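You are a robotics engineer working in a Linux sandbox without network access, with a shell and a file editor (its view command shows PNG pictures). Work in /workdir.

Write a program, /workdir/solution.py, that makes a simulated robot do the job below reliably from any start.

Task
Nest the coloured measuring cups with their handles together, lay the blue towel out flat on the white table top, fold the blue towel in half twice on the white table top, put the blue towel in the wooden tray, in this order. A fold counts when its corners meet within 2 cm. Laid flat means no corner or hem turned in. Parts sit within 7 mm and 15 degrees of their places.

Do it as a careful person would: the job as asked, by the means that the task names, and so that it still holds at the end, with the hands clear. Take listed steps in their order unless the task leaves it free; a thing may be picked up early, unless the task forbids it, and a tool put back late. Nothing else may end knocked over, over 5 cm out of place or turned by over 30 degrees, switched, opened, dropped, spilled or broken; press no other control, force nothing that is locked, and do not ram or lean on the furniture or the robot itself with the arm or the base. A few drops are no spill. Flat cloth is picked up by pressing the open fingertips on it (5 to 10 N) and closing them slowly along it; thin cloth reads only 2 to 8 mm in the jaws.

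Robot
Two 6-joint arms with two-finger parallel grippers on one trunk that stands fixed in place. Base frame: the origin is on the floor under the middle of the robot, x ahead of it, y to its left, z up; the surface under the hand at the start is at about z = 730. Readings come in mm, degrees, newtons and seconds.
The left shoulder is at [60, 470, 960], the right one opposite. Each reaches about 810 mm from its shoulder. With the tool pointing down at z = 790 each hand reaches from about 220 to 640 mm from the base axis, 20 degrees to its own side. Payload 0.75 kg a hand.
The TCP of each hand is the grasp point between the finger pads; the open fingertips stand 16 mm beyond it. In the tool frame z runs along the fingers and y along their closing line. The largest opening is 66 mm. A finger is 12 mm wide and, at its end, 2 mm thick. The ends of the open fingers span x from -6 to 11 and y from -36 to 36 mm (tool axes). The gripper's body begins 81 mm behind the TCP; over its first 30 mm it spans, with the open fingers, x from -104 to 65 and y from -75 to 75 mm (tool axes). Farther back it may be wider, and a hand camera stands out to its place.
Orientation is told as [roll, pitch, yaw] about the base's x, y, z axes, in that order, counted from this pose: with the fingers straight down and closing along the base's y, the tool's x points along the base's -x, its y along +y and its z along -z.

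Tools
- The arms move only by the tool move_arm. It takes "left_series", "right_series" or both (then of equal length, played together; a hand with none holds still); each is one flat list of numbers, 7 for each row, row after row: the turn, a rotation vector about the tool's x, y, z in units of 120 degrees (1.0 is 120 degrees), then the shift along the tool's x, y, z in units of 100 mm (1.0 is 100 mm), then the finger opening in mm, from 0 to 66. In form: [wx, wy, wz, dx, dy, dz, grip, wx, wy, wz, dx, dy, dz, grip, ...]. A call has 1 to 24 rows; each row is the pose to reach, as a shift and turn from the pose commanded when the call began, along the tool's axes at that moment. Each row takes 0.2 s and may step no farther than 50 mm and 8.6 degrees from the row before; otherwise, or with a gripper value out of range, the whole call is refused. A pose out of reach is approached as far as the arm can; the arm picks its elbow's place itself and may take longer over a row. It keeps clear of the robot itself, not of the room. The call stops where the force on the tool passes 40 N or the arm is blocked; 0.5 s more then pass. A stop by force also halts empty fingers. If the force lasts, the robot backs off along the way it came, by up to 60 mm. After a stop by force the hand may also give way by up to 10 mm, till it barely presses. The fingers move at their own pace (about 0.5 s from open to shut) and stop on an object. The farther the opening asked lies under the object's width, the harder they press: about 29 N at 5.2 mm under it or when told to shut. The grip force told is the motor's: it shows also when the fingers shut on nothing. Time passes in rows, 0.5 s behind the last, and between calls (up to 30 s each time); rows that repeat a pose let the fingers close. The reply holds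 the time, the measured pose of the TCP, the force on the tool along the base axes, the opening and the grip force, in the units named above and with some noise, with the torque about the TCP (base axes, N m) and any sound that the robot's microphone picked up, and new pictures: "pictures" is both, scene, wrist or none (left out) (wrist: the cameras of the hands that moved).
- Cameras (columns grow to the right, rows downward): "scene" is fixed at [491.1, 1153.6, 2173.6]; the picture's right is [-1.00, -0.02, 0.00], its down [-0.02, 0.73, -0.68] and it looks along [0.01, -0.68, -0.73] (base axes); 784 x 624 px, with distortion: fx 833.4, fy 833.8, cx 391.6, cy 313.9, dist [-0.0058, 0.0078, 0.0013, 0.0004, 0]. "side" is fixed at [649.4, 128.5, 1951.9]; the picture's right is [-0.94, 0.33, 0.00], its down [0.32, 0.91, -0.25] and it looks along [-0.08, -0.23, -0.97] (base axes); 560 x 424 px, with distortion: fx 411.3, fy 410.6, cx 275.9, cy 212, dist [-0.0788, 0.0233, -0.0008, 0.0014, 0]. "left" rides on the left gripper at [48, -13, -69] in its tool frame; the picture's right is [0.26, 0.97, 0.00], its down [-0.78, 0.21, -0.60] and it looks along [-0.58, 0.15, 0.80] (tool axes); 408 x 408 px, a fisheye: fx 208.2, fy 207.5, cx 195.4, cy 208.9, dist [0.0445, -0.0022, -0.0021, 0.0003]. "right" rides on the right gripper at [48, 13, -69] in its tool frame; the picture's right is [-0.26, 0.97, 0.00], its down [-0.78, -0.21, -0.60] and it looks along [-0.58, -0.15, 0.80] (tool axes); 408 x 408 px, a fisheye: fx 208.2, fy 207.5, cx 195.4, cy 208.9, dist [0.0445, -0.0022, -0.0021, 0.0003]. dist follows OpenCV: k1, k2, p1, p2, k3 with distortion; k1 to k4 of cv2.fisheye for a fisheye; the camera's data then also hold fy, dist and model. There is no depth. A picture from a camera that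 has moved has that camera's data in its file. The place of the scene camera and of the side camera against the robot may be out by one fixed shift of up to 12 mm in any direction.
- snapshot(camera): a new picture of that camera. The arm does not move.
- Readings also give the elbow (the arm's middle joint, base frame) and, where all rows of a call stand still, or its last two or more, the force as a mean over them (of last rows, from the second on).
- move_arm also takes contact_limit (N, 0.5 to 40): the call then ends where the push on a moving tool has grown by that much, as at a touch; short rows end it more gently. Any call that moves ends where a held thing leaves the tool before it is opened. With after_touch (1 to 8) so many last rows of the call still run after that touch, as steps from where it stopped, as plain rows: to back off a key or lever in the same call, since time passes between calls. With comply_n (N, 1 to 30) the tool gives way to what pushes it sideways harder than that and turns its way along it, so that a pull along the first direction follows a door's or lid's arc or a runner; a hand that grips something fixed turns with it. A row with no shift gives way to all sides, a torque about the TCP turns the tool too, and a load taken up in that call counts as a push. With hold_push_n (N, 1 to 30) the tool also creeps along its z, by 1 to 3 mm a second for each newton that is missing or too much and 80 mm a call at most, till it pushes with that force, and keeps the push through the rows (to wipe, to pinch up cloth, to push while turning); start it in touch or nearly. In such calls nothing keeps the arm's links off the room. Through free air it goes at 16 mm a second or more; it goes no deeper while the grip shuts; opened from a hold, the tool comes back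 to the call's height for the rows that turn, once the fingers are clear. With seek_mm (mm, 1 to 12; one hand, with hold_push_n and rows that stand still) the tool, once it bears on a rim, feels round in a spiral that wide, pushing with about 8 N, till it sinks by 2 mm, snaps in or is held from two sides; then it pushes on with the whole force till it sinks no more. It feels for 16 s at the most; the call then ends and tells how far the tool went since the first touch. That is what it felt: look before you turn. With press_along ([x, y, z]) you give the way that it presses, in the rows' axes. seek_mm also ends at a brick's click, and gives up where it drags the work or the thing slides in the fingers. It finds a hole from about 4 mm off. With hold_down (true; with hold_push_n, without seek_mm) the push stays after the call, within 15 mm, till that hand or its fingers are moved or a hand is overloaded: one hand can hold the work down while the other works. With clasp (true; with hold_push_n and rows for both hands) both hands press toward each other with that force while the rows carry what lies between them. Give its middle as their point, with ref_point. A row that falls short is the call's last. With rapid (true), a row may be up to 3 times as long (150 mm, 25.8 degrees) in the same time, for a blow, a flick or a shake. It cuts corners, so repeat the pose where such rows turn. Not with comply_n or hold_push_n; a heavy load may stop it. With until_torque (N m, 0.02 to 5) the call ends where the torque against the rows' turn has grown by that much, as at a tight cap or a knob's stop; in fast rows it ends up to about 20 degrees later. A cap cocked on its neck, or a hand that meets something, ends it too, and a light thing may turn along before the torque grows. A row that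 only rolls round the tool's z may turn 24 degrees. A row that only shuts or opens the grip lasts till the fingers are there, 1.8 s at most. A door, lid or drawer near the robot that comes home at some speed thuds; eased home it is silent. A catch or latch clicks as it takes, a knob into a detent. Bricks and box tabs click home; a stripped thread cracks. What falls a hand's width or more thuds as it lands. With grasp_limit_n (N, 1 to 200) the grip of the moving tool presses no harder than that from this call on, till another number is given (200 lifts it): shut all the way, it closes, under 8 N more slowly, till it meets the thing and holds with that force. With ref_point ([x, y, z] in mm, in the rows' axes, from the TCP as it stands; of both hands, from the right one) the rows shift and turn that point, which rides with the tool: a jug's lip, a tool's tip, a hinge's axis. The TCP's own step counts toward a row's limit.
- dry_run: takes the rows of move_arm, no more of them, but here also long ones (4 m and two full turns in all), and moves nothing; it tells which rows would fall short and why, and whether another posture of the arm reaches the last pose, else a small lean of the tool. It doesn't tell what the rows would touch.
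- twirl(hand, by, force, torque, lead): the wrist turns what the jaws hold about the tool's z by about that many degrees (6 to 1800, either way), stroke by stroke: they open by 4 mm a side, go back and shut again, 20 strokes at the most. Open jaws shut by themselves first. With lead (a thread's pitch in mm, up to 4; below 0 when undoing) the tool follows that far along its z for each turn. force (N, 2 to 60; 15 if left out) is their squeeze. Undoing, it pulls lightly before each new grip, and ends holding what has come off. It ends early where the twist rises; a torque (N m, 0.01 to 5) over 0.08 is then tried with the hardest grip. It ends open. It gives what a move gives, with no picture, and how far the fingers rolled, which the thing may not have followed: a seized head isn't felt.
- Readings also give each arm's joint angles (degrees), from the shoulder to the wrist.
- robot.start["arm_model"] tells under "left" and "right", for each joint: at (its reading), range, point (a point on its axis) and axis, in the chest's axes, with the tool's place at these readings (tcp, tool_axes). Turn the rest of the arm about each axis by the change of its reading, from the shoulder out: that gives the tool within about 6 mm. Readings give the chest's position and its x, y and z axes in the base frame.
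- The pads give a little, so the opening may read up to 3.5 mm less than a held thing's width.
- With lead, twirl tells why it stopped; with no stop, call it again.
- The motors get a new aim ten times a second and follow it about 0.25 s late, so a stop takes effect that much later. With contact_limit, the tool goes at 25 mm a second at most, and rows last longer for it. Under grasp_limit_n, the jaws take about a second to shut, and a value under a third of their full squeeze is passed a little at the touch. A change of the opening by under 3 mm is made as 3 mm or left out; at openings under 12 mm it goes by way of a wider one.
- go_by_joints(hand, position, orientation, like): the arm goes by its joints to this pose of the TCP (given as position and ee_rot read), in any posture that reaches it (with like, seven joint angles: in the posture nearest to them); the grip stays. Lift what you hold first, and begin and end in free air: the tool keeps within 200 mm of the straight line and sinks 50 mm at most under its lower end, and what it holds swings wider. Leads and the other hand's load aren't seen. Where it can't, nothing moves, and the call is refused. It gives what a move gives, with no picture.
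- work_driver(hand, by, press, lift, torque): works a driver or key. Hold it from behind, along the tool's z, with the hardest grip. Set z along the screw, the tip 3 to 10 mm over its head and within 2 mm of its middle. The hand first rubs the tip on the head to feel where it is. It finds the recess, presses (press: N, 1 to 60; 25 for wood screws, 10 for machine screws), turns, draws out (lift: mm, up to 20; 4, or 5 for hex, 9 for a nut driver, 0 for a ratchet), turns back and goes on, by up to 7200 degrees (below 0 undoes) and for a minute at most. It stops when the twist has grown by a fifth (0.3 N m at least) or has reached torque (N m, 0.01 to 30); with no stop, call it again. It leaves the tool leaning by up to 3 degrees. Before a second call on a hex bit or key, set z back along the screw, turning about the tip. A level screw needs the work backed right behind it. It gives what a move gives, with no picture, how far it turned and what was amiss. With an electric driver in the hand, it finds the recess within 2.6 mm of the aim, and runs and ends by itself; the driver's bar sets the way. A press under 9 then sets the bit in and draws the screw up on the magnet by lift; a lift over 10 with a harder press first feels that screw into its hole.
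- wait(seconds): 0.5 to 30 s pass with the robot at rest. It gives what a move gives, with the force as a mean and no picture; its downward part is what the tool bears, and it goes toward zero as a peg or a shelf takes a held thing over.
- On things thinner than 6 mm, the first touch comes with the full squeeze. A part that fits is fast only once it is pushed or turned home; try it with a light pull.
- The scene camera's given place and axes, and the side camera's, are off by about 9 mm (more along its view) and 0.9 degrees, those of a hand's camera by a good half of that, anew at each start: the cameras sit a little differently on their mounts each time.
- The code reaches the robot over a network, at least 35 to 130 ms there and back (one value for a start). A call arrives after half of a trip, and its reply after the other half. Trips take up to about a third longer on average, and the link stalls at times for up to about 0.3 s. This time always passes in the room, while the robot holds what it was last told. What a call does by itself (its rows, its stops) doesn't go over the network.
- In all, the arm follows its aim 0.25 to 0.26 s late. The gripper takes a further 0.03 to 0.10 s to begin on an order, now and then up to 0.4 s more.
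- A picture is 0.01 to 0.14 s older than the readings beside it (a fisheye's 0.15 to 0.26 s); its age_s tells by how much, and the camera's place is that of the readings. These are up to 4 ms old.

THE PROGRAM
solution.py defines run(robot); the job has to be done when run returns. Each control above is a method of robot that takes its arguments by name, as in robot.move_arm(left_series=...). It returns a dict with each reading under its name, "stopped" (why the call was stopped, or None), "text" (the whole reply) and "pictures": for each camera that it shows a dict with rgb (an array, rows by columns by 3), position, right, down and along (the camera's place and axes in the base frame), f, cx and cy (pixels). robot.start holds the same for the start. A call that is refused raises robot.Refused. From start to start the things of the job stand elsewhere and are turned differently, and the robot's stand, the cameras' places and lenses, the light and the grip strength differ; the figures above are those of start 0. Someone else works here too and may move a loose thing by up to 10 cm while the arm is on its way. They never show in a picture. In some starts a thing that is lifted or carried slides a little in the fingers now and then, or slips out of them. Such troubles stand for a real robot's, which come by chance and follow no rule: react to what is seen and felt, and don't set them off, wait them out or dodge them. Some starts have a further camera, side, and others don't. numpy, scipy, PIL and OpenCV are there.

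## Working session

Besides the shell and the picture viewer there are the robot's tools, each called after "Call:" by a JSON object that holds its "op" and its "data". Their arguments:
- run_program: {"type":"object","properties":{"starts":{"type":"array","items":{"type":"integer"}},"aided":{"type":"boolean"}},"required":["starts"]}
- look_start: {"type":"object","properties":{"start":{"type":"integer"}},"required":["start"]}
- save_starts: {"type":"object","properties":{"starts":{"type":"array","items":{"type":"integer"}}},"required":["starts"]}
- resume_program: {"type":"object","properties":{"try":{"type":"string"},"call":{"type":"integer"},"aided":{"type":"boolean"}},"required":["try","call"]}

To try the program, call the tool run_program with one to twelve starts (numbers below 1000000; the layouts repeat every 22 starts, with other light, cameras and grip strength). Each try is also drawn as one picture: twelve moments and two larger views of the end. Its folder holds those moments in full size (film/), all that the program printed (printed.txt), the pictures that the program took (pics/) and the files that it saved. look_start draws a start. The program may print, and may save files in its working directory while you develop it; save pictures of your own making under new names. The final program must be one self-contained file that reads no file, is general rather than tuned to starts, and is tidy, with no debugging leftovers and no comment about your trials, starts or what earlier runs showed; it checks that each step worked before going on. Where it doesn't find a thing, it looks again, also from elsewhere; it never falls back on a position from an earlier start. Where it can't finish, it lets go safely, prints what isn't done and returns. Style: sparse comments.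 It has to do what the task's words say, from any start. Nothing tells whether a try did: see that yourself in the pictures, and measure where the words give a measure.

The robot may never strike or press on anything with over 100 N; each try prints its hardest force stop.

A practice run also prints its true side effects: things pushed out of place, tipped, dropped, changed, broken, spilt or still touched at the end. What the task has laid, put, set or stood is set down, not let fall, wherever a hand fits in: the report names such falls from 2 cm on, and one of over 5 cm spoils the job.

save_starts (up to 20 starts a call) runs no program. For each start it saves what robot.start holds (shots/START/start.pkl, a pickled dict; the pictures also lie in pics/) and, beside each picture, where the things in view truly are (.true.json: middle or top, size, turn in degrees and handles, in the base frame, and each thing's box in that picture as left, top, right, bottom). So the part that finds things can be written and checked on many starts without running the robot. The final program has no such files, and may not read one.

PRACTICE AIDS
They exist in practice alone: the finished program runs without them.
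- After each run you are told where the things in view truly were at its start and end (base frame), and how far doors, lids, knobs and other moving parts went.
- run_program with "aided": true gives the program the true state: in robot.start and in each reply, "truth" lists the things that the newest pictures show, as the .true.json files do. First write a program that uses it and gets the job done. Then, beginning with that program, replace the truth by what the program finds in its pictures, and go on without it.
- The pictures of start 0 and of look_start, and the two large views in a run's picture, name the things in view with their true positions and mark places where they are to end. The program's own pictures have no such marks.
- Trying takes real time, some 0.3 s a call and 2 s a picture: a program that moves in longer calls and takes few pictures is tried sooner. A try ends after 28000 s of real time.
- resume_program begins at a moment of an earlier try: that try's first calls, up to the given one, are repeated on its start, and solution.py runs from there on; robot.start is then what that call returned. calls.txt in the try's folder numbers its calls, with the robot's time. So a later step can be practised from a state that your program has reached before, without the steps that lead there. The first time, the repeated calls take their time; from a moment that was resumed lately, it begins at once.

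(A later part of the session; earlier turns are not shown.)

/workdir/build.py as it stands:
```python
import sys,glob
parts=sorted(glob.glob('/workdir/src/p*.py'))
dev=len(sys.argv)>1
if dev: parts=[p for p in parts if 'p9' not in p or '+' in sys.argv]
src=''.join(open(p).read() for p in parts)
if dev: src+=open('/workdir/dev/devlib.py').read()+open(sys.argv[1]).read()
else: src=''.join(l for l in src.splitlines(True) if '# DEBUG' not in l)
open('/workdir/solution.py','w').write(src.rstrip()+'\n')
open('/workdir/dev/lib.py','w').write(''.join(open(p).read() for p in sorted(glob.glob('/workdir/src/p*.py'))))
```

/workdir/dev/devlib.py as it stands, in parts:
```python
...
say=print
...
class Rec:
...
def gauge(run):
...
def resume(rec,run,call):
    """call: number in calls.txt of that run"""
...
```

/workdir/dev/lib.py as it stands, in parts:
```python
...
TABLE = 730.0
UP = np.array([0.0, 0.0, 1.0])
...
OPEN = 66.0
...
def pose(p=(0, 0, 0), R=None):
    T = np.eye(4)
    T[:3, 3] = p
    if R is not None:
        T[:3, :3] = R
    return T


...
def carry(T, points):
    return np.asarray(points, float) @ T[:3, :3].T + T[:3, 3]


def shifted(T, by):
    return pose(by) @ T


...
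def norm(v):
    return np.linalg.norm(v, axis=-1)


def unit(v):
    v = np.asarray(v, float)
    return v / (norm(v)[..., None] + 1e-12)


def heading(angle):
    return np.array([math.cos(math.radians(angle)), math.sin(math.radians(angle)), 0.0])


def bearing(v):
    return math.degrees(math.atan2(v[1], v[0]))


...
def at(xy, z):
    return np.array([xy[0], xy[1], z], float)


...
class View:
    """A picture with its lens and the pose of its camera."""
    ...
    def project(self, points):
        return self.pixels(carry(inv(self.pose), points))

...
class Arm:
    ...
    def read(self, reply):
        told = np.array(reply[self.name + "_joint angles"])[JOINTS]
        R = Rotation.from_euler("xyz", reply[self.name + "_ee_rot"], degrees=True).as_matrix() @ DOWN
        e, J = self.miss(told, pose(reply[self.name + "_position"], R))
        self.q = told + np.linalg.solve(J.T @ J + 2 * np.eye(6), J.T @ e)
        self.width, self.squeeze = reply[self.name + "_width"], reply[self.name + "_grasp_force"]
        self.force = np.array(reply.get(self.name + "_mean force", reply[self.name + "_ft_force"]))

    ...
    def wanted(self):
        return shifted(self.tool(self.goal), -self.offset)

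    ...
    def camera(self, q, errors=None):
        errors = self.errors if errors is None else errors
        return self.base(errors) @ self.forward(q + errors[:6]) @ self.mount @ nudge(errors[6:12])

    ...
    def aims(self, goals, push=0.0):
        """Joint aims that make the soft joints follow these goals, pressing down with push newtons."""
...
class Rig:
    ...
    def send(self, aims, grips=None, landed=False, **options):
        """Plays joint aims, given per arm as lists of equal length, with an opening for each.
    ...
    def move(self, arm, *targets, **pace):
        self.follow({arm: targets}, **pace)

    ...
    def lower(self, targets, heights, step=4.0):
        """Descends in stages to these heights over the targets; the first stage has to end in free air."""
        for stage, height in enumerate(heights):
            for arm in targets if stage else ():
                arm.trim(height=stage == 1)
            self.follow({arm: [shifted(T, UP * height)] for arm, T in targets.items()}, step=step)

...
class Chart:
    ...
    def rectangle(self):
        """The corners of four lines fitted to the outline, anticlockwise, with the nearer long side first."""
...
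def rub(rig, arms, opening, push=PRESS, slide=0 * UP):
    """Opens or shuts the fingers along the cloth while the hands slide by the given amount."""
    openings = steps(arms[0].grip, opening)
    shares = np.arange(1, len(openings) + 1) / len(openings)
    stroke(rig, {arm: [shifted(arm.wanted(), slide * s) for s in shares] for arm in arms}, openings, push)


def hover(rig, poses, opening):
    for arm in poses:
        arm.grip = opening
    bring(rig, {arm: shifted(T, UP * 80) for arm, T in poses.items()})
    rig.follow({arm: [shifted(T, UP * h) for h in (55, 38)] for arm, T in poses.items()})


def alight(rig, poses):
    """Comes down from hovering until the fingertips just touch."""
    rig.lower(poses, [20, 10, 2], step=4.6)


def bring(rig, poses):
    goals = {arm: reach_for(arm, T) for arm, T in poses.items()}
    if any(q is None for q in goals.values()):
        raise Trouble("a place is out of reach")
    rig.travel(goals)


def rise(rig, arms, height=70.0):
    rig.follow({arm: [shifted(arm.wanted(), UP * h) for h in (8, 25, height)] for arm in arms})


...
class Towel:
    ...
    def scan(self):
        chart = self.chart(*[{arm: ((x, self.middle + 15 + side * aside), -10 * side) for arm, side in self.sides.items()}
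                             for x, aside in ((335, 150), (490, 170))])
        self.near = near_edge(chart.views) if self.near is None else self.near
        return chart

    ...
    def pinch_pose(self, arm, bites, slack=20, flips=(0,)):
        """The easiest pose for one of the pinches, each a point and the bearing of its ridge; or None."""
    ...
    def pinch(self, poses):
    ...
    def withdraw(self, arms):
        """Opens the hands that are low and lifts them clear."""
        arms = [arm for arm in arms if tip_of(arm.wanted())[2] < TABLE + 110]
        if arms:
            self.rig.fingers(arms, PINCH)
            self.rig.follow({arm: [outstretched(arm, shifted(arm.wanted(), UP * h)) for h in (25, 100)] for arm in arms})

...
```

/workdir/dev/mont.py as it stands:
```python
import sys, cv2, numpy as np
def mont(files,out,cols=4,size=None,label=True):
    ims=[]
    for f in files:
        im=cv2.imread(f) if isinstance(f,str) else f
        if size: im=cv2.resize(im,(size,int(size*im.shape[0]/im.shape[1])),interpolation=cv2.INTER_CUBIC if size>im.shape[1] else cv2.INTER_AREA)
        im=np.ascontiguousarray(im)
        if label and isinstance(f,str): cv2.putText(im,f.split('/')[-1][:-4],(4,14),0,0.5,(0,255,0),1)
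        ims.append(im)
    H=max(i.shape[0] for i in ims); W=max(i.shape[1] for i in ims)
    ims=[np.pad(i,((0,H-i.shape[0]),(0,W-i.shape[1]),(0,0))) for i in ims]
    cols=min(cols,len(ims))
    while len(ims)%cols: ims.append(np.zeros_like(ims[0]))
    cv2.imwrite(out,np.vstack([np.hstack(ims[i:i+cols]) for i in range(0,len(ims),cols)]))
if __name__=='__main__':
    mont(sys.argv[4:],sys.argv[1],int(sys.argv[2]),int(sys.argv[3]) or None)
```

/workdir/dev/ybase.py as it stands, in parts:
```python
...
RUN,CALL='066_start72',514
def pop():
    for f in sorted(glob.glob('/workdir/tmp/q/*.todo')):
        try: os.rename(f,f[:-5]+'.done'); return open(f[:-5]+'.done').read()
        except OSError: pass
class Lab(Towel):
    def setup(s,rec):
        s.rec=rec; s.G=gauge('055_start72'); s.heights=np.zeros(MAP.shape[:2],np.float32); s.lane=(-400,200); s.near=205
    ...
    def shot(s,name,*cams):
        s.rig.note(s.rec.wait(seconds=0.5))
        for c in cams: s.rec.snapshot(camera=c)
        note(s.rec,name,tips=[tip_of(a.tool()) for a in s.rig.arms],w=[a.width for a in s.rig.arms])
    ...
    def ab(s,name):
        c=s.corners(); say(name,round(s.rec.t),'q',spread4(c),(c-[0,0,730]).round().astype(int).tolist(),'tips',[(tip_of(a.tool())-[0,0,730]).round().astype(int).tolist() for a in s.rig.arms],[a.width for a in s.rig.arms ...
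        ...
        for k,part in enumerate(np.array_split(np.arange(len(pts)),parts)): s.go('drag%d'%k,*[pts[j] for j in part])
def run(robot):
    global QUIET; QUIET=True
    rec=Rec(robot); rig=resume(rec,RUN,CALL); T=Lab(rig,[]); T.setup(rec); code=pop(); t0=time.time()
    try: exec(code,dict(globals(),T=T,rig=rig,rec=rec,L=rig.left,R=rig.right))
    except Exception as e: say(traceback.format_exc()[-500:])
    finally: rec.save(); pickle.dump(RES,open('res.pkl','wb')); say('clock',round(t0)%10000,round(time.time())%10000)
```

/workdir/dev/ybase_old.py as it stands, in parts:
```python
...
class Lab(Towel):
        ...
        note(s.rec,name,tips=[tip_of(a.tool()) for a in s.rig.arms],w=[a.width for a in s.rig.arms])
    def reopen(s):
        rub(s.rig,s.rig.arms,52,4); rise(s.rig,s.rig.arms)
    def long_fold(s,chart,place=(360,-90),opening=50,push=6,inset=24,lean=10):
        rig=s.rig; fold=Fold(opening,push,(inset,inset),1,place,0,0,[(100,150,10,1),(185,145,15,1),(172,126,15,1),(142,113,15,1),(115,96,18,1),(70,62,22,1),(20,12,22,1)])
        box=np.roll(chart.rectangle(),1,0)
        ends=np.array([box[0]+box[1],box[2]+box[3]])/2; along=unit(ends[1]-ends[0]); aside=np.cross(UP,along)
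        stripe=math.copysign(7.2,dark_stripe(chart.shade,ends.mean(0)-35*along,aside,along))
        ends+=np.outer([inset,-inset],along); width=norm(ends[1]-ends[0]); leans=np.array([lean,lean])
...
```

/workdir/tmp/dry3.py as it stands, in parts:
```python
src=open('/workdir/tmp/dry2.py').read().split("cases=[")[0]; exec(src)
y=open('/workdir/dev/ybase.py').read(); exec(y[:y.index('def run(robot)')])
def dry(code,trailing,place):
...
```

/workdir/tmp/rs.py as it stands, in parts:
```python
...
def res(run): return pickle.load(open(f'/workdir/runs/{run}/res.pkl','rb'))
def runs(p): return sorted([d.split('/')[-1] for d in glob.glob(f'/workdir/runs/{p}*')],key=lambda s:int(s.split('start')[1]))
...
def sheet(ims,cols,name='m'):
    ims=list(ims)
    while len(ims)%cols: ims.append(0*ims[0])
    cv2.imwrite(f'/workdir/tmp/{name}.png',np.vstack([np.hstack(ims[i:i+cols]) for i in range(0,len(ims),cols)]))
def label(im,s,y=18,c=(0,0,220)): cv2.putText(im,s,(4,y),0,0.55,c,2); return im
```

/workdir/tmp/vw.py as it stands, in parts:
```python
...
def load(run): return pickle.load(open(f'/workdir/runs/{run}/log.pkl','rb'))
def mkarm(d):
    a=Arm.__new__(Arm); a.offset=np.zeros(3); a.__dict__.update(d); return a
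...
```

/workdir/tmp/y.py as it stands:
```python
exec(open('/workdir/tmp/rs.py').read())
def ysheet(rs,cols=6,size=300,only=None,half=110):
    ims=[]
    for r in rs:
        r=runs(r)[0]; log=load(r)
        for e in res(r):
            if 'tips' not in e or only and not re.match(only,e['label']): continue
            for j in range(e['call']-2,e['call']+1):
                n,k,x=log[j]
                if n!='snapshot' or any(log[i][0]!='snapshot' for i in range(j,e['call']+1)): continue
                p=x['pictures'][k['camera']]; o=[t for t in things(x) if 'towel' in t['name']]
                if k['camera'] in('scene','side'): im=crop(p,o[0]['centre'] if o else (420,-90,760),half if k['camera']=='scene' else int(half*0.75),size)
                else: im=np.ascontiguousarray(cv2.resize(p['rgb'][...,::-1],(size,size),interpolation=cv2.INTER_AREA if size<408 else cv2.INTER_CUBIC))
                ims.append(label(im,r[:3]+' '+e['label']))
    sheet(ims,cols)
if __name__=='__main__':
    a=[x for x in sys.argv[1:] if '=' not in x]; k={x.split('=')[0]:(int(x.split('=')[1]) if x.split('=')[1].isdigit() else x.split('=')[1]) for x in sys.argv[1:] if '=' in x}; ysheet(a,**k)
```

View /workdir/tmp/m.png

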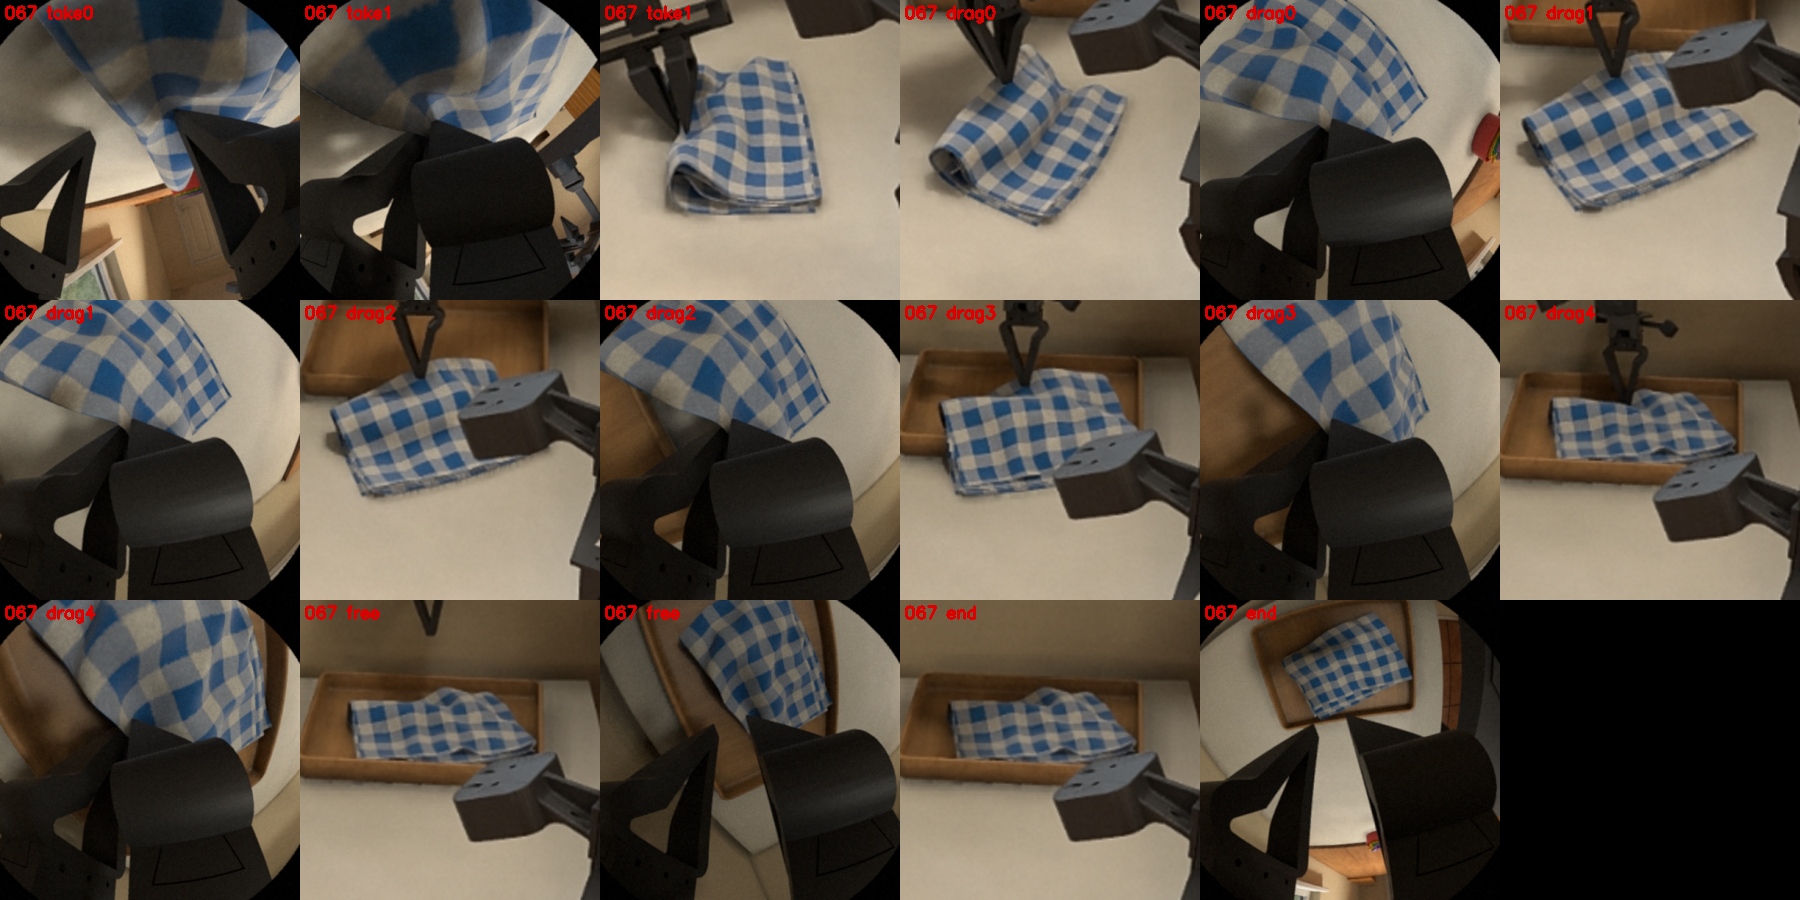

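```bash
cd /workdir && cat tmp/a7.py; python3 tmp/a7.py 2>&1 | cut -c1-330 | head -40; cat tmp/rs.py; for d in runs/055_*; do echo $d $(cut -c1-250 $d/printed.txt | tail -1); done
```

```text
exec(open('/workdir/tmp/rs.py').read())
for r in runs('055'):
    R=res(r); out=[]; last=None
    for e in R:
        if e['label']=='scan' and e['truth'] and e['truth']['lies_open']>0.8:
            c=np.array(e['truth']['own_corners']); m=c.mean(0); pos=['nf'[int(p[0]>m[0])]+'RL'[int(p[1]>m[1])] for p in c]
            up=np.cross(c[1]-c[0],c[2]-c[1])[2]>0
            s=f"{(e['used'] or '-')[0]}{'+' if up else '-'}[{pos[1]}{c[1,2]-730:.0f} {pos[3]}{c[3,2]-730:.0f}|{c[0,2]-730:.0f} {c[2,2]-730:.0f}]"
            if s!=last: out.append(f"{e['t']:.0f}"+s)
            last=s
    say(r[9:],*out[:12])
64 1101F+[nR6 fL1|1 1]
65 600r-[nL1 fR2|1 1] 649F-[nL1 fR12|1 4] 703r-[nL1 fR14|1 1] 748F-[nL1 fR14|1 1]
66 783F+[nR12 fL4|1 1] 1502F+[nR1 fL11|3 1]
67 871r-[nL1 fR1|1 1] 914F-[nL1 fR12|1 5]
68 769F-[fR1 nL4|1 1] 1340r+[fL17 nR2|3 3] 1456F+[fL1 nR2|1 4] 1508r+[fL8 nR1|1 5] 1552F+[fL1 nR1|1 3]
69
70 773F-[nL1 fR14|3 1] 826r-[nL1 fR10|3 3] 874F-[nL1 fR18|2 1] 975F-[nL1 fR20|3 1] 1510r+[nR8 fL17|3 3] 1560F+[nR8 fL1|1 9]
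71 952F-[nL1 fR13|5 1] 1004r-[nL1 fR12|6 5] 1051F-[nL1 fR16|1 1]
72 524r-[nL3 fR3|1 3] 568F-[nL1 fR13|1 3]
73 1110F-[fR7 nL13|1 1]
74 1069r+[nR8 fL2|1 2] 1113F+[nR5 fL1|1 2]
75 740r-[nL1 fR3|1 5] 786F-[nL1 fR7|1 9] 820--[nL1 fR7|1 9]
exec(open('/workdir/tmp/vw.py').read())
import glob
def res(run): return pickle.load(open(f'/workdir/runs/{run}/res.pkl','rb'))
def runs(p): return sorted([d.split('/')[-1] for d in glob.glob(f'/workdir/runs/{p}*')],key=lambda s:int(s.split('start')[1]))
def pic(log,call,cam):
    for j in range(call,call-4,-1):
        n,k,r=log[j]
        if n=='snapshot' and k['camera']==cam: return r['pictures'][cam]
def crop(p,centre,half,size):
    v=View(p); u=v.project(np.array(centre,float)); u=u.round().astype(int); im=np.pad(v.rgb,((200,200),(200,200),(0,0)))[u[1]+200-half:u[1]+200+half,u[0]+200-half:u[0]+200+half,::-1]
    return np.ascontiguousarray(cv2.resize(im,(size,size),interpolation=cv2.INTER_CUBIC))
def sheet(ims,cols,name='m'):
    ims=list(ims)
    while len(ims)%cols: ims.append(0*ims[0])
    cv2.imwrite(f'/workdir/tmp/{name}.png',np.vstack([np.hstack(ims[i:i+cols]) for i in range(0,len(ims),cols)]))
def label(im,s,y=18,c=(0,0,220)): cv2.putText(im,s,(4,y),0,0.55,c,2); return im
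runs/055_start64 N426/0 !the_towel t344 t408 t354 t404 t444 r t458 r F1/2/2/1 h8 (13,54,L) q40 !_of_reach !_of_reach !_of_reach !_of_reach !_of_reach !_of_reach !_of_reach !_of_reach !_of_reach !_of_reach !_of_reach !_of_reach !_of_reach !_of_reach !_of_reach !_of_re
runs/055_start65 N396/1 t384 t492 r F0/8/1/16 r F1/9/3/8 h34 h43 (17,66,T) q54 !_of_reach !_of_reach !_of_reach !_of_reach !_of_reach !_of_reach !_of_reach !_of_reach !_of_reach !_of_reach !_of_reach !_of_reach !_of_reach !_of_reach !_of_reach !_of_reach !_of_reach !
runs/055_start66 N375/1 t372 t384 t228 t286 t444 r F3/0/4/0 h9 (9,54,T) q222 !_of_reach !_of_reach !_of_reach !_of_reach !_of_reach !_of_reach !_of_reach !_of_reach !_of_reach !_of_reach !_of_reach !_of_reach !_of_reach !_of_reach !_of_reach !_of_reach !_of_reach !_o
runs/055_start67 N433/2 t178 t430 r !the_towel !the_towel !the_towel r F3/44/2/159 r F1/6/1/4 h11 h48 (17,66,L) !e_fingers (13,66,T) q74 !_of_reach !_of_reach !_of_reach !_of_reach !_of_reach !_of_reach !_of_reach !_of_reach !_of_reach !_of_reach !_of_reach !_of_reac
runs/055_start68 N391/0 t394 r r r r r F1/4/5/2 h31 (13,54,T) q163 !_of_reach !_of_reach !_of_reach !_of_reach !_of_reach !_of_reach !_of_reach !_of_reach !_of_reach !_of_reach !_of_reach !_of_reach !_of_reach !_of_reach !_of_reach !_of_reach !_of_reach !_of_reach !_
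runs/055_start69 END the cups are not nested
runs/055_start70 N356/0 t322 t364 t348 t460 !sured_one r F53/3/6/12 r F8/8/1/14 r F1/6/4/20 h32 (5,54,L) q184 !_of_reach !_of_reach !_of_reach !_of_reach !_of_reach !_of_reach !_of_reach !_of_reach !_of_reach !_of_reach !_of_reach !_of_reach !_of_reach !_of_reach !_o
runs/055_start71 N448/1 t300 t422 !the_towel r r r r r F1/11/2/8 r F1/6/1/6 h7 !sured_one END
runs/055_start72 N332/1 t354 t402 r F0/4/6/8 h34 (5,54,T) q179 !_of_reach !_of_reach !_of_reach !_of_reach !_of_reach !_of_reach !_of_reach !_of_reach !_of_reach !_of_reach !_of_reach !_of_reach !_of_reach !_of_reach !_of_reach !_of_reach !_of_reach !_of_reach !_of_r
runs/055_start73 N476/1 t342 t394 t320 t416 !the_towel t342 t386 r F0/3/4/1 h18 h64 (17,66,L) !sured_one (13,66,L) END
runs/055_start74 N398/0 t446 r t396 t452 t436 !the_towel !the_towel !the_towel !the_towel !sured_one r F6/1/1/4 h2 (13,54,T) q16 !_of_reach !_of_reach !_of_reach !_of_reach !_of_reach !_of_reach !_of_reach !_of_reach !_of_reach !_of_reach !_of_reach !_of_reach !_of_r
runs/055_start75 N405/1 t306 t356 t366 t402 r F1/6/4/1 !_of_reach !_of_reach !_of_reach !_of_reach !_of_reach !_of_reach !_of_reach !_of_reach !_of_reach !_of_reach !_of_reach !_of_reach !_of_reach !_of_reach !_of_reach !_of_reach !_of_reach !_of_reach !_of_reach !_o
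```

```bash
cd /workdir && python3 - <<'E'
s=open('dev/ybase.py').read()
new='''    def reopen(s):
        rub(s.rig,s.rig.arms,52,4); rise(s.rig,s.rig.arms)
    def iron(s,arm,apex,inward,start=14,end=OPEN,push=4,depth=52):
        rig=s.rig; d=heading(inward); P=s.pinch_pose(arm,[(apex+(depth-start/2)*d,inward+90)],0,(0,180))
        hover(rig,{arm:P},start); alight(rig,{arm:P}); s.shot('iron0',arm.name)
        rub(rig,[arm],end,push,-(end-start)/2*d); s.shot('iron1',arm.name); s.ab('ironed'); rise(rig,[arm],45); s.shot('iron2',arm.name,'scene'); s.ab('after')
'''
s=s.replace("def run(robot):",new+"def run(robot):").replace("rec=Rec(robot); rig=resume(rec,RUN,CALL); T=Lab(rig,[]); T.setup(rec); code=pop();","global RUN,CALL; code=pop(); RUN,CALL=code.split()[1],int(code.split()[2]); rec=Rec(robot); rig=resume(rec,RUN,CALL); T=Lab(rig,[]); T.setup(rec);")
open('dev/ybase.py','w').write(s)
E
cat > tmp/q/15.todo <<'E'
# 055_start72 427
T.reopen(); box=T.scan().rectangle(); c=T.ab('flat'); inw=bearing(unit(box[1]-box[2])+unit(box[3]-box[2])); say(box[2],inw)
T.iron(R,box[2],inw,depth=50)
rig.move(R,shifted(R.wanted(),UP*40))
for off in (11,30):
    c=T.ab('c'); a=at(c[3],TABLE) if c[3][2]<736 else box[2]; u,v=heading(inw-45),heading(inw+45)
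    P=T.pinch_pose(R,[(a+off*u+28*v,inw-45)],0,(0,180)); T.pinch({R:P}); T.shot('held%d'%off,'right'); T.ab('held')
    rig.lower({R:P},[20,10,3]); T.withdraw([R]); T.shot('rel%d'%off,'right'); T.ab('released %d'%off)
    T.iron(R,a,inw,depth=58); rig.move(R,shifted(R.wanted(),UP*40))
E
python3 build.py dev/ybase.py
```

```text
(no output)
```

Call:
{"op": "resume_program", "data": {"try": "055_start72", "call": 427, "aided": true}}

```text
start 72: the program ran to its end; ended at 735 s after 107 calls; force stops 0; side effects: none; picture: runs/068_start72/film.png
truly, at the start (base frame, mm): plastic measure middle [520.0, 187.0, 753.0], turned 2.0 degrees; plastic measure middle [644.0, -54.0, 753.0], turned -12.0 degrees; plastic measure middle [290.0, 296.0, 753.0], turned 106.0 degrees; plastic measure middle [330.0, 135.0, 752.0], turned -177.0 degrees; plastic measure middle [539.0, 321.0, 752.0], turned -12.0 degrees; plastic measure middle [375.0, 22.0, 752.0], turned -179.0 degrees; plastic measure middle [256.0, -59.0, 751.0], turned -8.0 degrees; blue towel middle [467.0, -225.0, 763.0], its own corners [[522.0, -235.0, 731.0], [405.0, -333.0, 731.0], [485.0, -299.0, 757.0], [450.0, -86.0, 731.0]], 19% lying open; white table top top [545.0, -140.0, 730.0], turned 90.0 degrees; wooden tray top [414.0, -475.0, 736.0], turned -94.0 degrees
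truly, at the end (base frame, mm): plastic measure middle [432.0, 303.0, 753.0], turned 58.0 degrees; plastic measure middle [434.0, 304.0, 757.0], turned 58.0 degrees; plastic measure middle [433.0, 304.0, 761.0], turned 58.0 degrees; plastic measure middle [429.0, 303.0, 764.0], turned 60.0 degrees; plastic measure middle [428.0, 304.0, 768.0], turned 57.0 degrees; plastic measure middle [427.0, 305.0, 771.0], turned 55.0 degrees; plastic measure middle [429.0, 304.0, 775.0], turned 58.0 degrees; blue towel middle [508.0, -192.0, 733.0], its own corners [[382.0, -359.0, 746.0], [338.0, -1.0, 731.0], [632.0, 30.0, 731.0], [630.0, -382.0, 740.0]], 87% lying open; white table top top [545.0, -140.0, 730.0], turned 90.0 degrees; wooden tray top [414.0, -475.0, 736.0], turned -94.0 degrees; wooden tray middle [414.0, -475.0, 745.0], turned -94.0 degrees
flat 611 q 504 [[244, -260, 1], [277, 132, 1], [571, 122, 1], [535, -272, 13]] tips [[490, 92, 235], [489, -243, 231]] [66.0, 65.6] top 749.0
[ 538.3 -275.4  730. ] 130.83472655158658
ironed 626 q 523 [[276, -307, 1], [279, 123, 1], [575, 122, 1], [568, -310, 12]] tips [[492, 92, 234], [525, -260, 3]] [66.0, 65.8] top 742.0
after 628 q 523 [[276, -307, 1], [280, 122, 1], [576, 121, 1], [567, -309, 13]] tips [[492, 92, 234], [528, -262, 49]] [66.0, 66.0] top 743.0
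c 629 q 523 [[276, -307, 1], [280, 122, 1], [576, 121, 1], [567, -309, 13]] tips [[492, 92, 234], [527, -264, 88]] [66.0, 66.0] top 743.0
held 651 q 510 [[330, -340, 1], [285, 93, 1], [583, 102, 1], [536, -290, 33]] tips [[492, 91, 234], [510, -260, 74]] [66.0, 2.4] top 816.0
released 11 664 q 511 [[329, -340, 1], [285, 92, 1], [582, 103, 1], [548, -295, 1]] tips [[492, 91, 234], [511, -261, 105]] [66.0, 50.4] top 753.0
ironed 682 q 513 [[326, -356, 1], [303, 65, 1], [595, 80, 1], [600, -336, 1]] tips [[492, 91, 234], [521, -255, 3]] [66.0, 65.5] top 742.0
after 684 q 513 [[326, -356, 1], [303, 64, 1], [595, 80, 1], [600, -336, 1]] tips [[492, 92, 234], [523, -258, 49]] [66.0, 65.8] top 742.0
c 685 q 513 [[326, -356, 1], [303, 64, 1], [595, 80, 1], [600, -336, 1]] tips [[492, 92, 234], [523, -258, 87]] [66.0, 65.8] top 742.0
held 705 q 482 [[364, -359, 1], [321, 39, 1], [619, 50, 1], [587, -322, 102]] tips [[493, 92, 233], [573, -303, 77]] [66.0, 2.5] top 835.0
released 30 714 q 484 [[365, -359, 3], [321, 39, 1], [618, 53, 1], [602, -343, 10]] tips [[492, 92, 233], [571, -302, 105]] [66.0, 49.7] top 757.0
ironed 732 q 479 [[382, -360, 16], [338, -1, 1], [632, 29, 1], [631, -379, 12]] tips [[492, 92, 233], [582, -314, 4]] [66.0, 65.7] top 759.0
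after 734 q 480 [[382, -360, 16], [339, -2, 1], [633, 28, 1], [629, -384, 10]] tips [[492, 92, 233], [582, -318, 49]] [66.0, 66.0] top 755.0
clock 665 851
```

```bash
cd /workdir && cut -c1-200 runs/068*/printed.txt; python3 tmp/y.py 068 cols=6 size=300 half=125
```

```text
flat 611 q 504 [[244, -260, 1], [277, 132, 1], [571, 122, 1], [535, -272, 13]] tips [[490, 92, 235], [489, -243, 231]] [66.0, 65.6] top 749.0
[ 538.3 -275.4  730. ] 130.83472655158658
ironed 626 q 523 [[276, -307, 1], [279, 123, 1], [575, 122, 1], [568, -310, 12]] tips [[492, 92, 234], [525, -260, 3]] [66.0, 65.8] top 742.0
after 628 q 523 [[276, -307, 1], [280, 122, 1], [576, 121, 1], [567, -309, 13]] tips [[492, 92, 234], [528, -262, 49]] [66.0, 66.0] top 743.0
c 629 q 523 [[276, -307, 1], [280, 122, 1], [576, 121, 1], [567, -309, 13]] tips [[492, 92, 234], [527, -264, 88]] [66.0, 66.0] top 743.0
held 651 q 510 [[330, -340, 1], [285, 93, 1], [583, 102, 1], [536, -290, 33]] tips [[492, 91, 234], [510, -260, 74]] [66.0, 2.4] top 816.0
released 11 664 q 511 [[329, -340, 1], [285, 92, 1], [582, 103, 1], [548, -295, 1]] tips [[492, 91, 234], [511, -261, 105]] [66.0, 50.4] top 753.0
ironed 682 q 513 [[326, -356, 1], [303, 65, 1], [595, 80, 1], [600, -336, 1]] tips [[492, 91, 234], [521, -255, 3]] [66.0, 65.5] top 742.0
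after 684 q 513 [[326, -356, 1], [303, 64, 1], [595, 80, 1], [600, -336, 1]] tips [[492, 92, 234], [523, -258, 49]] [66.0, 65.8] top 742.0
c 685 q 513 [[326, -356, 1], [303, 64, 1], [595, 80, 1], [600, -336, 1]] tips [[492, 92, 234], [523, -258, 87]] [66.0, 65.8] top 742.0
held 705 q 482 [[364, -359, 1], [321, 39, 1], [619, 50, 1], [587, -322, 102]] tips [[493, 92, 233], [573, -303, 77]] [66.0, 2.5] top 835.0
released 30 714 q 484 [[365, -359, 3], [321, 39, 1], [618, 53, 1], [602, -343, 10]] tips [[492, 92, 233], [571, -302, 105]] [66.0, 49.7] top 757.0
ironed 732 q 479 [[382, -360, 16], [338, -1, 1], [632, 29, 1], [631, -379, 12]] tips [[492, 92, 233], [582, -314, 4]] [66.0, 65.7] top 759.0
after 734 q 480 [[382, -360, 16], [339, -2, 1], [633, 28, 1], [629, -384, 10]] tips [[492, 92, 233], [582, -318, 49]] [66.0, 66.0] top 755.0
clock 665 851
```

View /workdir/tmp/m.png

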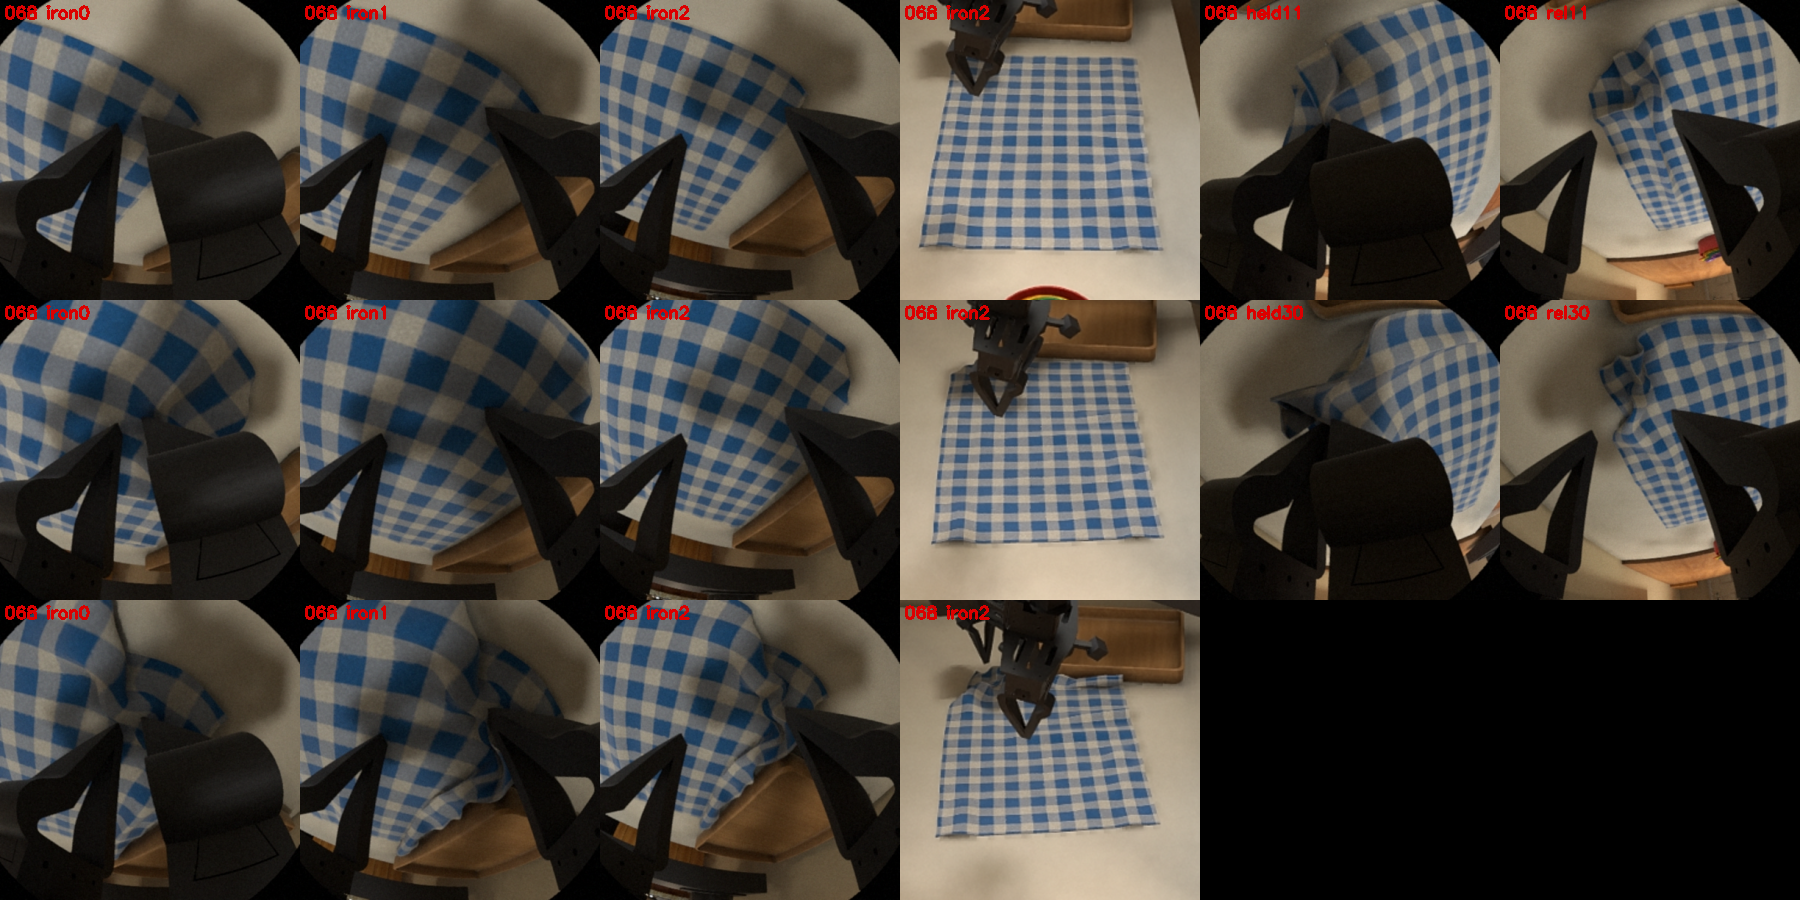

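```bash
cd /workdir && cat tmp/vw.py | head -40; cat > tmp/a8.py <<'E'
exec(open('/workdir/tmp/rs.py').read())
ims=[]
for r in runs('055'):
    if r[-2:] not in ('65','67','72','75','74','71'): continue
    R=res(r); log=load(r); n=0
    S=[e for e in R if e['label']=='scan' and e['truth'] and e['truth']['lies_open']>0.8 and e['used'] in('rough','F')][:2]
    for e in S:
        c=np.array(e['truth']['own_corners'])
        for k in (1,3):
            best=None
            for j in range(e['call']-8,e['call']+1):
                nm,kw,x=log[j]
                if nm=='snapshot' and kw['camera'] in('left','right'):
                    a=[mkarm(a) for a in x['arms'] if a['name']==kw['camera']][0]; v=View(x['pictures'][kw['camera']]); v.pose=a.camera(a.q); p=carry(gauge(r),c[k]); u=v.project(p)
                    if 30<u[0]<380 and 20<u[1]<190:
                        d=norm(v.pose[:3,3]-p)
                        if best is None or d<best[0]: best=d,v,u
            if best is None: ims.append(np.zeros((220,220,3),np.uint8)); continue
            d,v,u=best; u=u.round().astype(int); im=np.pad(v.rgb,((60,60),(60,60),(0,0)))[u[1]+20:u[1]+100,u[0]+20:u[0]+100,::-1]; im=np.ascontiguousarray(cv2.resize(im,(220,220),interpolation=cv2.INTER_CUBIC)); cv2.circle(im,(110,110),3,(0,0,255),1)
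            ims.append(label(im,f"{r[-2:]} {e['used'][0]} c{k} z{c[k,2]-730:.0f}"))
sheet(ims,8)
E
python3 tmp/a8.py
```

```text
import sys
exec(open('/workdir/dev/lib.py').read()); exec(open('/workdir/dev/devlib.py').read())
sys.path.insert(0,'/workdir/dev')
from mont import mont
def load(run): return pickle.load(open(f'/workdir/runs/{run}/log.pkl','rb'))
def mkarm(d):
    a=Arm.__new__(Arm); a.offset=np.zeros(3); a.__dict__.update(d); return a
def views_of(log,errs=None):
    out=[]
    for j,(n,k,r) in enumerate(log):
        if n=='snapshot' and k['camera'] in('left','right') and r.get('arms'):
            i=['left','right'].index(k['camera']); a=mkarm(r['arms'][i])
            if errs: a.errors,a.mount=errs[i]['errors'],errs[i]['mount']
            v=View(r['pictures'][k['camera']]); v.arm,v.q=a,a.q.copy(); v.pose=a.camera(v.q); v.j=j; v.opening=a.width; v.truth=things(r); out.append(v)
    return out
def draw(ch,views,truth=None,xr=(760,170),yr=(260,-440),level=TABLE+1,extra=()):
    im=np.stack([mosaic(views,lambda v:np.ascontiguousarray(v.image[...,c]),level)[0] for c in (2,1,0)],-1)
    xs=np.arange(xr[0],xr[1],-1.); ys=np.arange(yr[0],yr[1],-1.)
    P=np.stack([*np.meshgrid(xs,ys,indexing='ij'),np.zeros((len(xs),len(ys)))],-1)
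    im=np.ascontiguousarray(np.uint8((on_map(np.float32(im),P)*190).clip(0,255)))
    px=lambda p:(int(round(yr[0]-p[1])),int(round(xr[0]-p[0])))
    if ch.found:
        cv2.polylines(im,[np.array([px(p) for p in ch.outline])],True,(0,160,0),1)
        for c in ch.corners:
            cv2.line(im,px(c.tip),px(c.tip+40*heading(c.inward)),(0,0,255) if c.square else (0,200,255),2); cv2.putText(im,f'{c.angle:.0f}/{c.blunt:.0f}',px(c.tip),0,0.55,(0,0,0),2)
    if truth is not None:
        for i,p in enumerate(truth): cv2.circle(im,px(p),4,(255,0,255),1); cv2.putText(im,str(i),px(p+[14,14,0]),0,0.6,(255,0,255),2)
    for p in extra: cv2.circle(im,px(p),5,(0,255,255),-1)
    return im
def tcorn(v,G):
    for o in v.truth:
        if 'towel' in o['name']: return carry(G,o['own_corners'])
```

View /workdir/tmp/m.png

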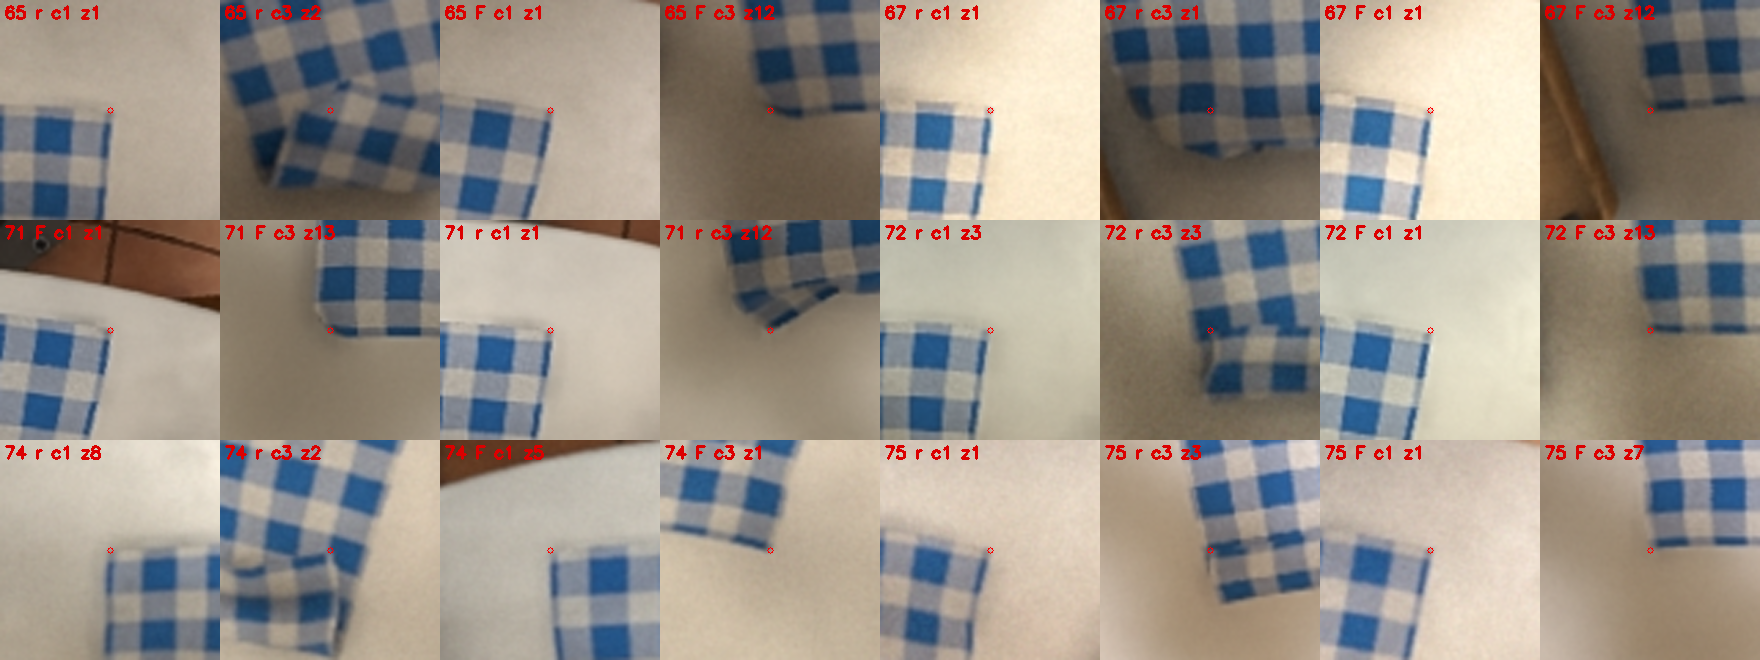

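```bash
cd /workdir && python3 - <<'E'
s=open('dev/ybase.py').read()
new='''    def pat(s,arm,apex,inward,push=6,rows=8):
        rig=s.rig; d=heading(inward); P=s.pinch_pose(arm,[(apex+7*d,inward+90)],0,(0,180))
        arm.grip=3; bring(rig,{arm:shifted(P,UP*80)}); rig.move(arm,shifted(P,UP*40+15*d)); rig.lower({arm:shifted(P,15*d)},[26,18]); s.shot('pat0',arm.name)
        rig.move(arm,shifted(P,11*d+UP*10),shifted(P,5*d+UP*5),shifted(P,UP*1),step=3); rig.send({arm:arm.aims([arm.goal]*rows,push)},landed=True); s.shot('pat1',arm.name); s.ab('pressed')
        rise(rig,[arm],40); s.shot('pat2',arm.name); s.ab('patted')
'''
s=s.replace("def run(robot):",new+"def run(robot):")
open('dev/ybase.py','w').write(s)
E
cat > tmp/q/16.todo <<'E'
# 055_start72 427
T.reopen(); box=T.scan().rectangle(); c=T.ab('flat'); inw=bearing(unit(box[1]-box[2])+unit(box[3]-box[2]))
T.pat(R,box[2],inw); T.pat(R,box[2],inw,18,16); rig.move(R,shifted(R.wanted(),UP*120))
inw=bearing(unit(box[1]-box[0])+unit(box[3]-box[0])); u,v=heading(inw-45),heading(inw+45); a=at(c[1],TABLE); T.misses=0
for off in (30,11):
    P=T.pinch_pose(L,[(a+off*u+28*v,inw-45)],0,(0,180)); T.pinch({L:P}); T.shot('held%d'%off,'left'); T.ab('held')
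    rig.lower({L:shifted(P,-25*v)},[20,10,3]); rub(rig,[L],58,6); rise(rig,[L],45); T.shot('rel%d'%off,'left'); c=T.ab('released %d'%off); a=at(c[1],TABLE); rig.move(L,shifted(L.wanted(),UP*40))
E
python3 build.py dev/ybase.py
```

```text
(no output)
```

Call:
{"op": "resume_program", "data": {"try": "055_start72", "call": 427, "aided": true}}

```text
start 72: the program ran to its end; ended at 695 s after 78 calls; force stops 0; side effects: checked towel is still touched; picture: runs/069_start72/film.png
truly, at the start (base frame, mm): plastic measure middle [520.0, 187.0, 753.0], turned 2.0 degrees; plastic measure middle [644.0, -54.0, 753.0], turned -12.0 degrees; plastic measure middle [290.0, 296.0, 753.0], turned 106.0 degrees; plastic measure middle [330.0, 135.0, 752.0], turned -177.0 degrees; plastic measure middle [539.0, 321.0, 752.0], turned -12.0 degrees; plastic measure middle [375.0, 22.0, 752.0], turned -179.0 degrees; plastic measure middle [256.0, -59.0, 751.0], turned -8.0 degrees; blue towel middle [467.0, -225.0, 763.0], its own corners [[522.0, -235.0, 731.0], [405.0, -333.0, 731.0], [485.0, -299.0, 757.0], [450.0, -86.0, 731.0]], 19% lying open; white table top top [545.0, -140.0, 730.0], turned 90.0 degrees; wooden tray top [414.0, -475.0, 736.0], turned -94.0 degrees
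truly, at the end (base frame, mm): plastic measure middle [432.0, 303.0, 753.0], turned 58.0 degrees; plastic measure middle [434.0, 304.0, 757.0], turned 58.0 degrees; plastic measure middle [433.0, 304.0, 761.0], turned 58.0 degrees; plastic measure middle [429.0, 303.0, 764.0], turned 60.0 degrees; plastic measure middle [428.0, 304.0, 768.0], turned 57.0 degrees; plastic measure middle [427.0, 305.0, 771.0], turned 55.0 degrees; plastic measure middle [429.0, 304.0, 775.0], turned 58.0 degrees; blue towel middle [368.0, -41.0, 733.0], its own corners [[249.0, -272.0, 731.0], [231.0, 131.0, 738.0], [470.0, 197.0, 731.0], [541.0, -231.0, 740.0]], 96% lying open; white table top top [545.0, -140.0, 730.0], turned 90.0 degrees; wooden tray top [414.0, -475.0, 736.0], turned -94.0 degrees; wooden tray middle [414.0, -475.0, 745.0], turned -94.0 degrees
flat 611 q 504 [[244, -260, 1], [277, 132, 1], [571, 122, 1], [535, -273, 13]] tips [[490, 92, 235], [490, -243, 232]] [66.0, 66.0] top 749.0
pressed 626 q 505 [[246, -264, 1], [277, 132, 1], [571, 122, 1], [544, -281, 1]] tips [[491, 91, 235], [537, -268, 3]] [66.0, 2.6] top 748.0
patted 629 q 505 [[246, -264, 1], [277, 132, 1], [571, 122, 1], [541, -279, 10]] tips [[492, 91, 235], [534, -270, 43]] [66.0, 2.6] top 748.0
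pressed 642 q 506 [[247, -266, 1], [277, 132, 1], [571, 122, 1], [543, -279, 10]] tips [[492, 91, 233], [535, -268, 2]] [66.0, 2.6] top 747.0
patted 644 q 506 [[247, -266, 1], [277, 132, 1], [571, 122, 1], [542, -281, 10]] tips [[492, 91, 233], [534, -270, 42]] [66.0, 2.6] top 747.0
held 662 q 516 [[244, -262, 1], [282, 121, 73], [528, 169, 1], [540, -265, 10]] tips [[303, 104, 77], [532, -269, 167]] [2.9, 2.6] top 828.0
released 30 674 q 514 [[245, -263, 1], [233, 134, 10], [519, 172, 1], [540, -262, 10]] tips [[277, 102, 47], [532, -269, 167]] [58.1, 2.6] top 744.0
held 690 q 518 [[249, -272, 1], [259, 129, 57], [484, 190, 1], [541, -240, 10]] tips [[265, 118, 77], [532, -269, 167]] [2.8, 2.6] top 817.0

    ~~~~~~~~~~~^^^^^^^^^^^^^^^^^^^^^^^^^^^^^^^^^^^^^^^^^^^^^^^^^^^^^^^^^^^^^^^^^^^^^^^^^^^
  File "solution.py", line 381, in follow
    self.send({arm: arm.aims(qs[1:]) for arm, qs in goals.items()})
    ~~~~~~~~~^^^^^^^^^^^^^^^^^^^^^^^^^^^^^^^^^^^^^^^^^^^^^^^^^^^^^^
  File "solution.py", line 363, in send
    self.check_stop(arms)
    ~~~~~~~~~~~~~~~^^^^^^
  File "solution.py", line 331, in check_stop
    raise Trouble(f"move stopped: {reason}")
<run_path>.Trouble: move stopped: out of reach

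clock 1066 1216
```

```bash
cd /workdir && python3 tmp/y.py 069 cols=5 size=380 half=125
```

```text
(no output)
```

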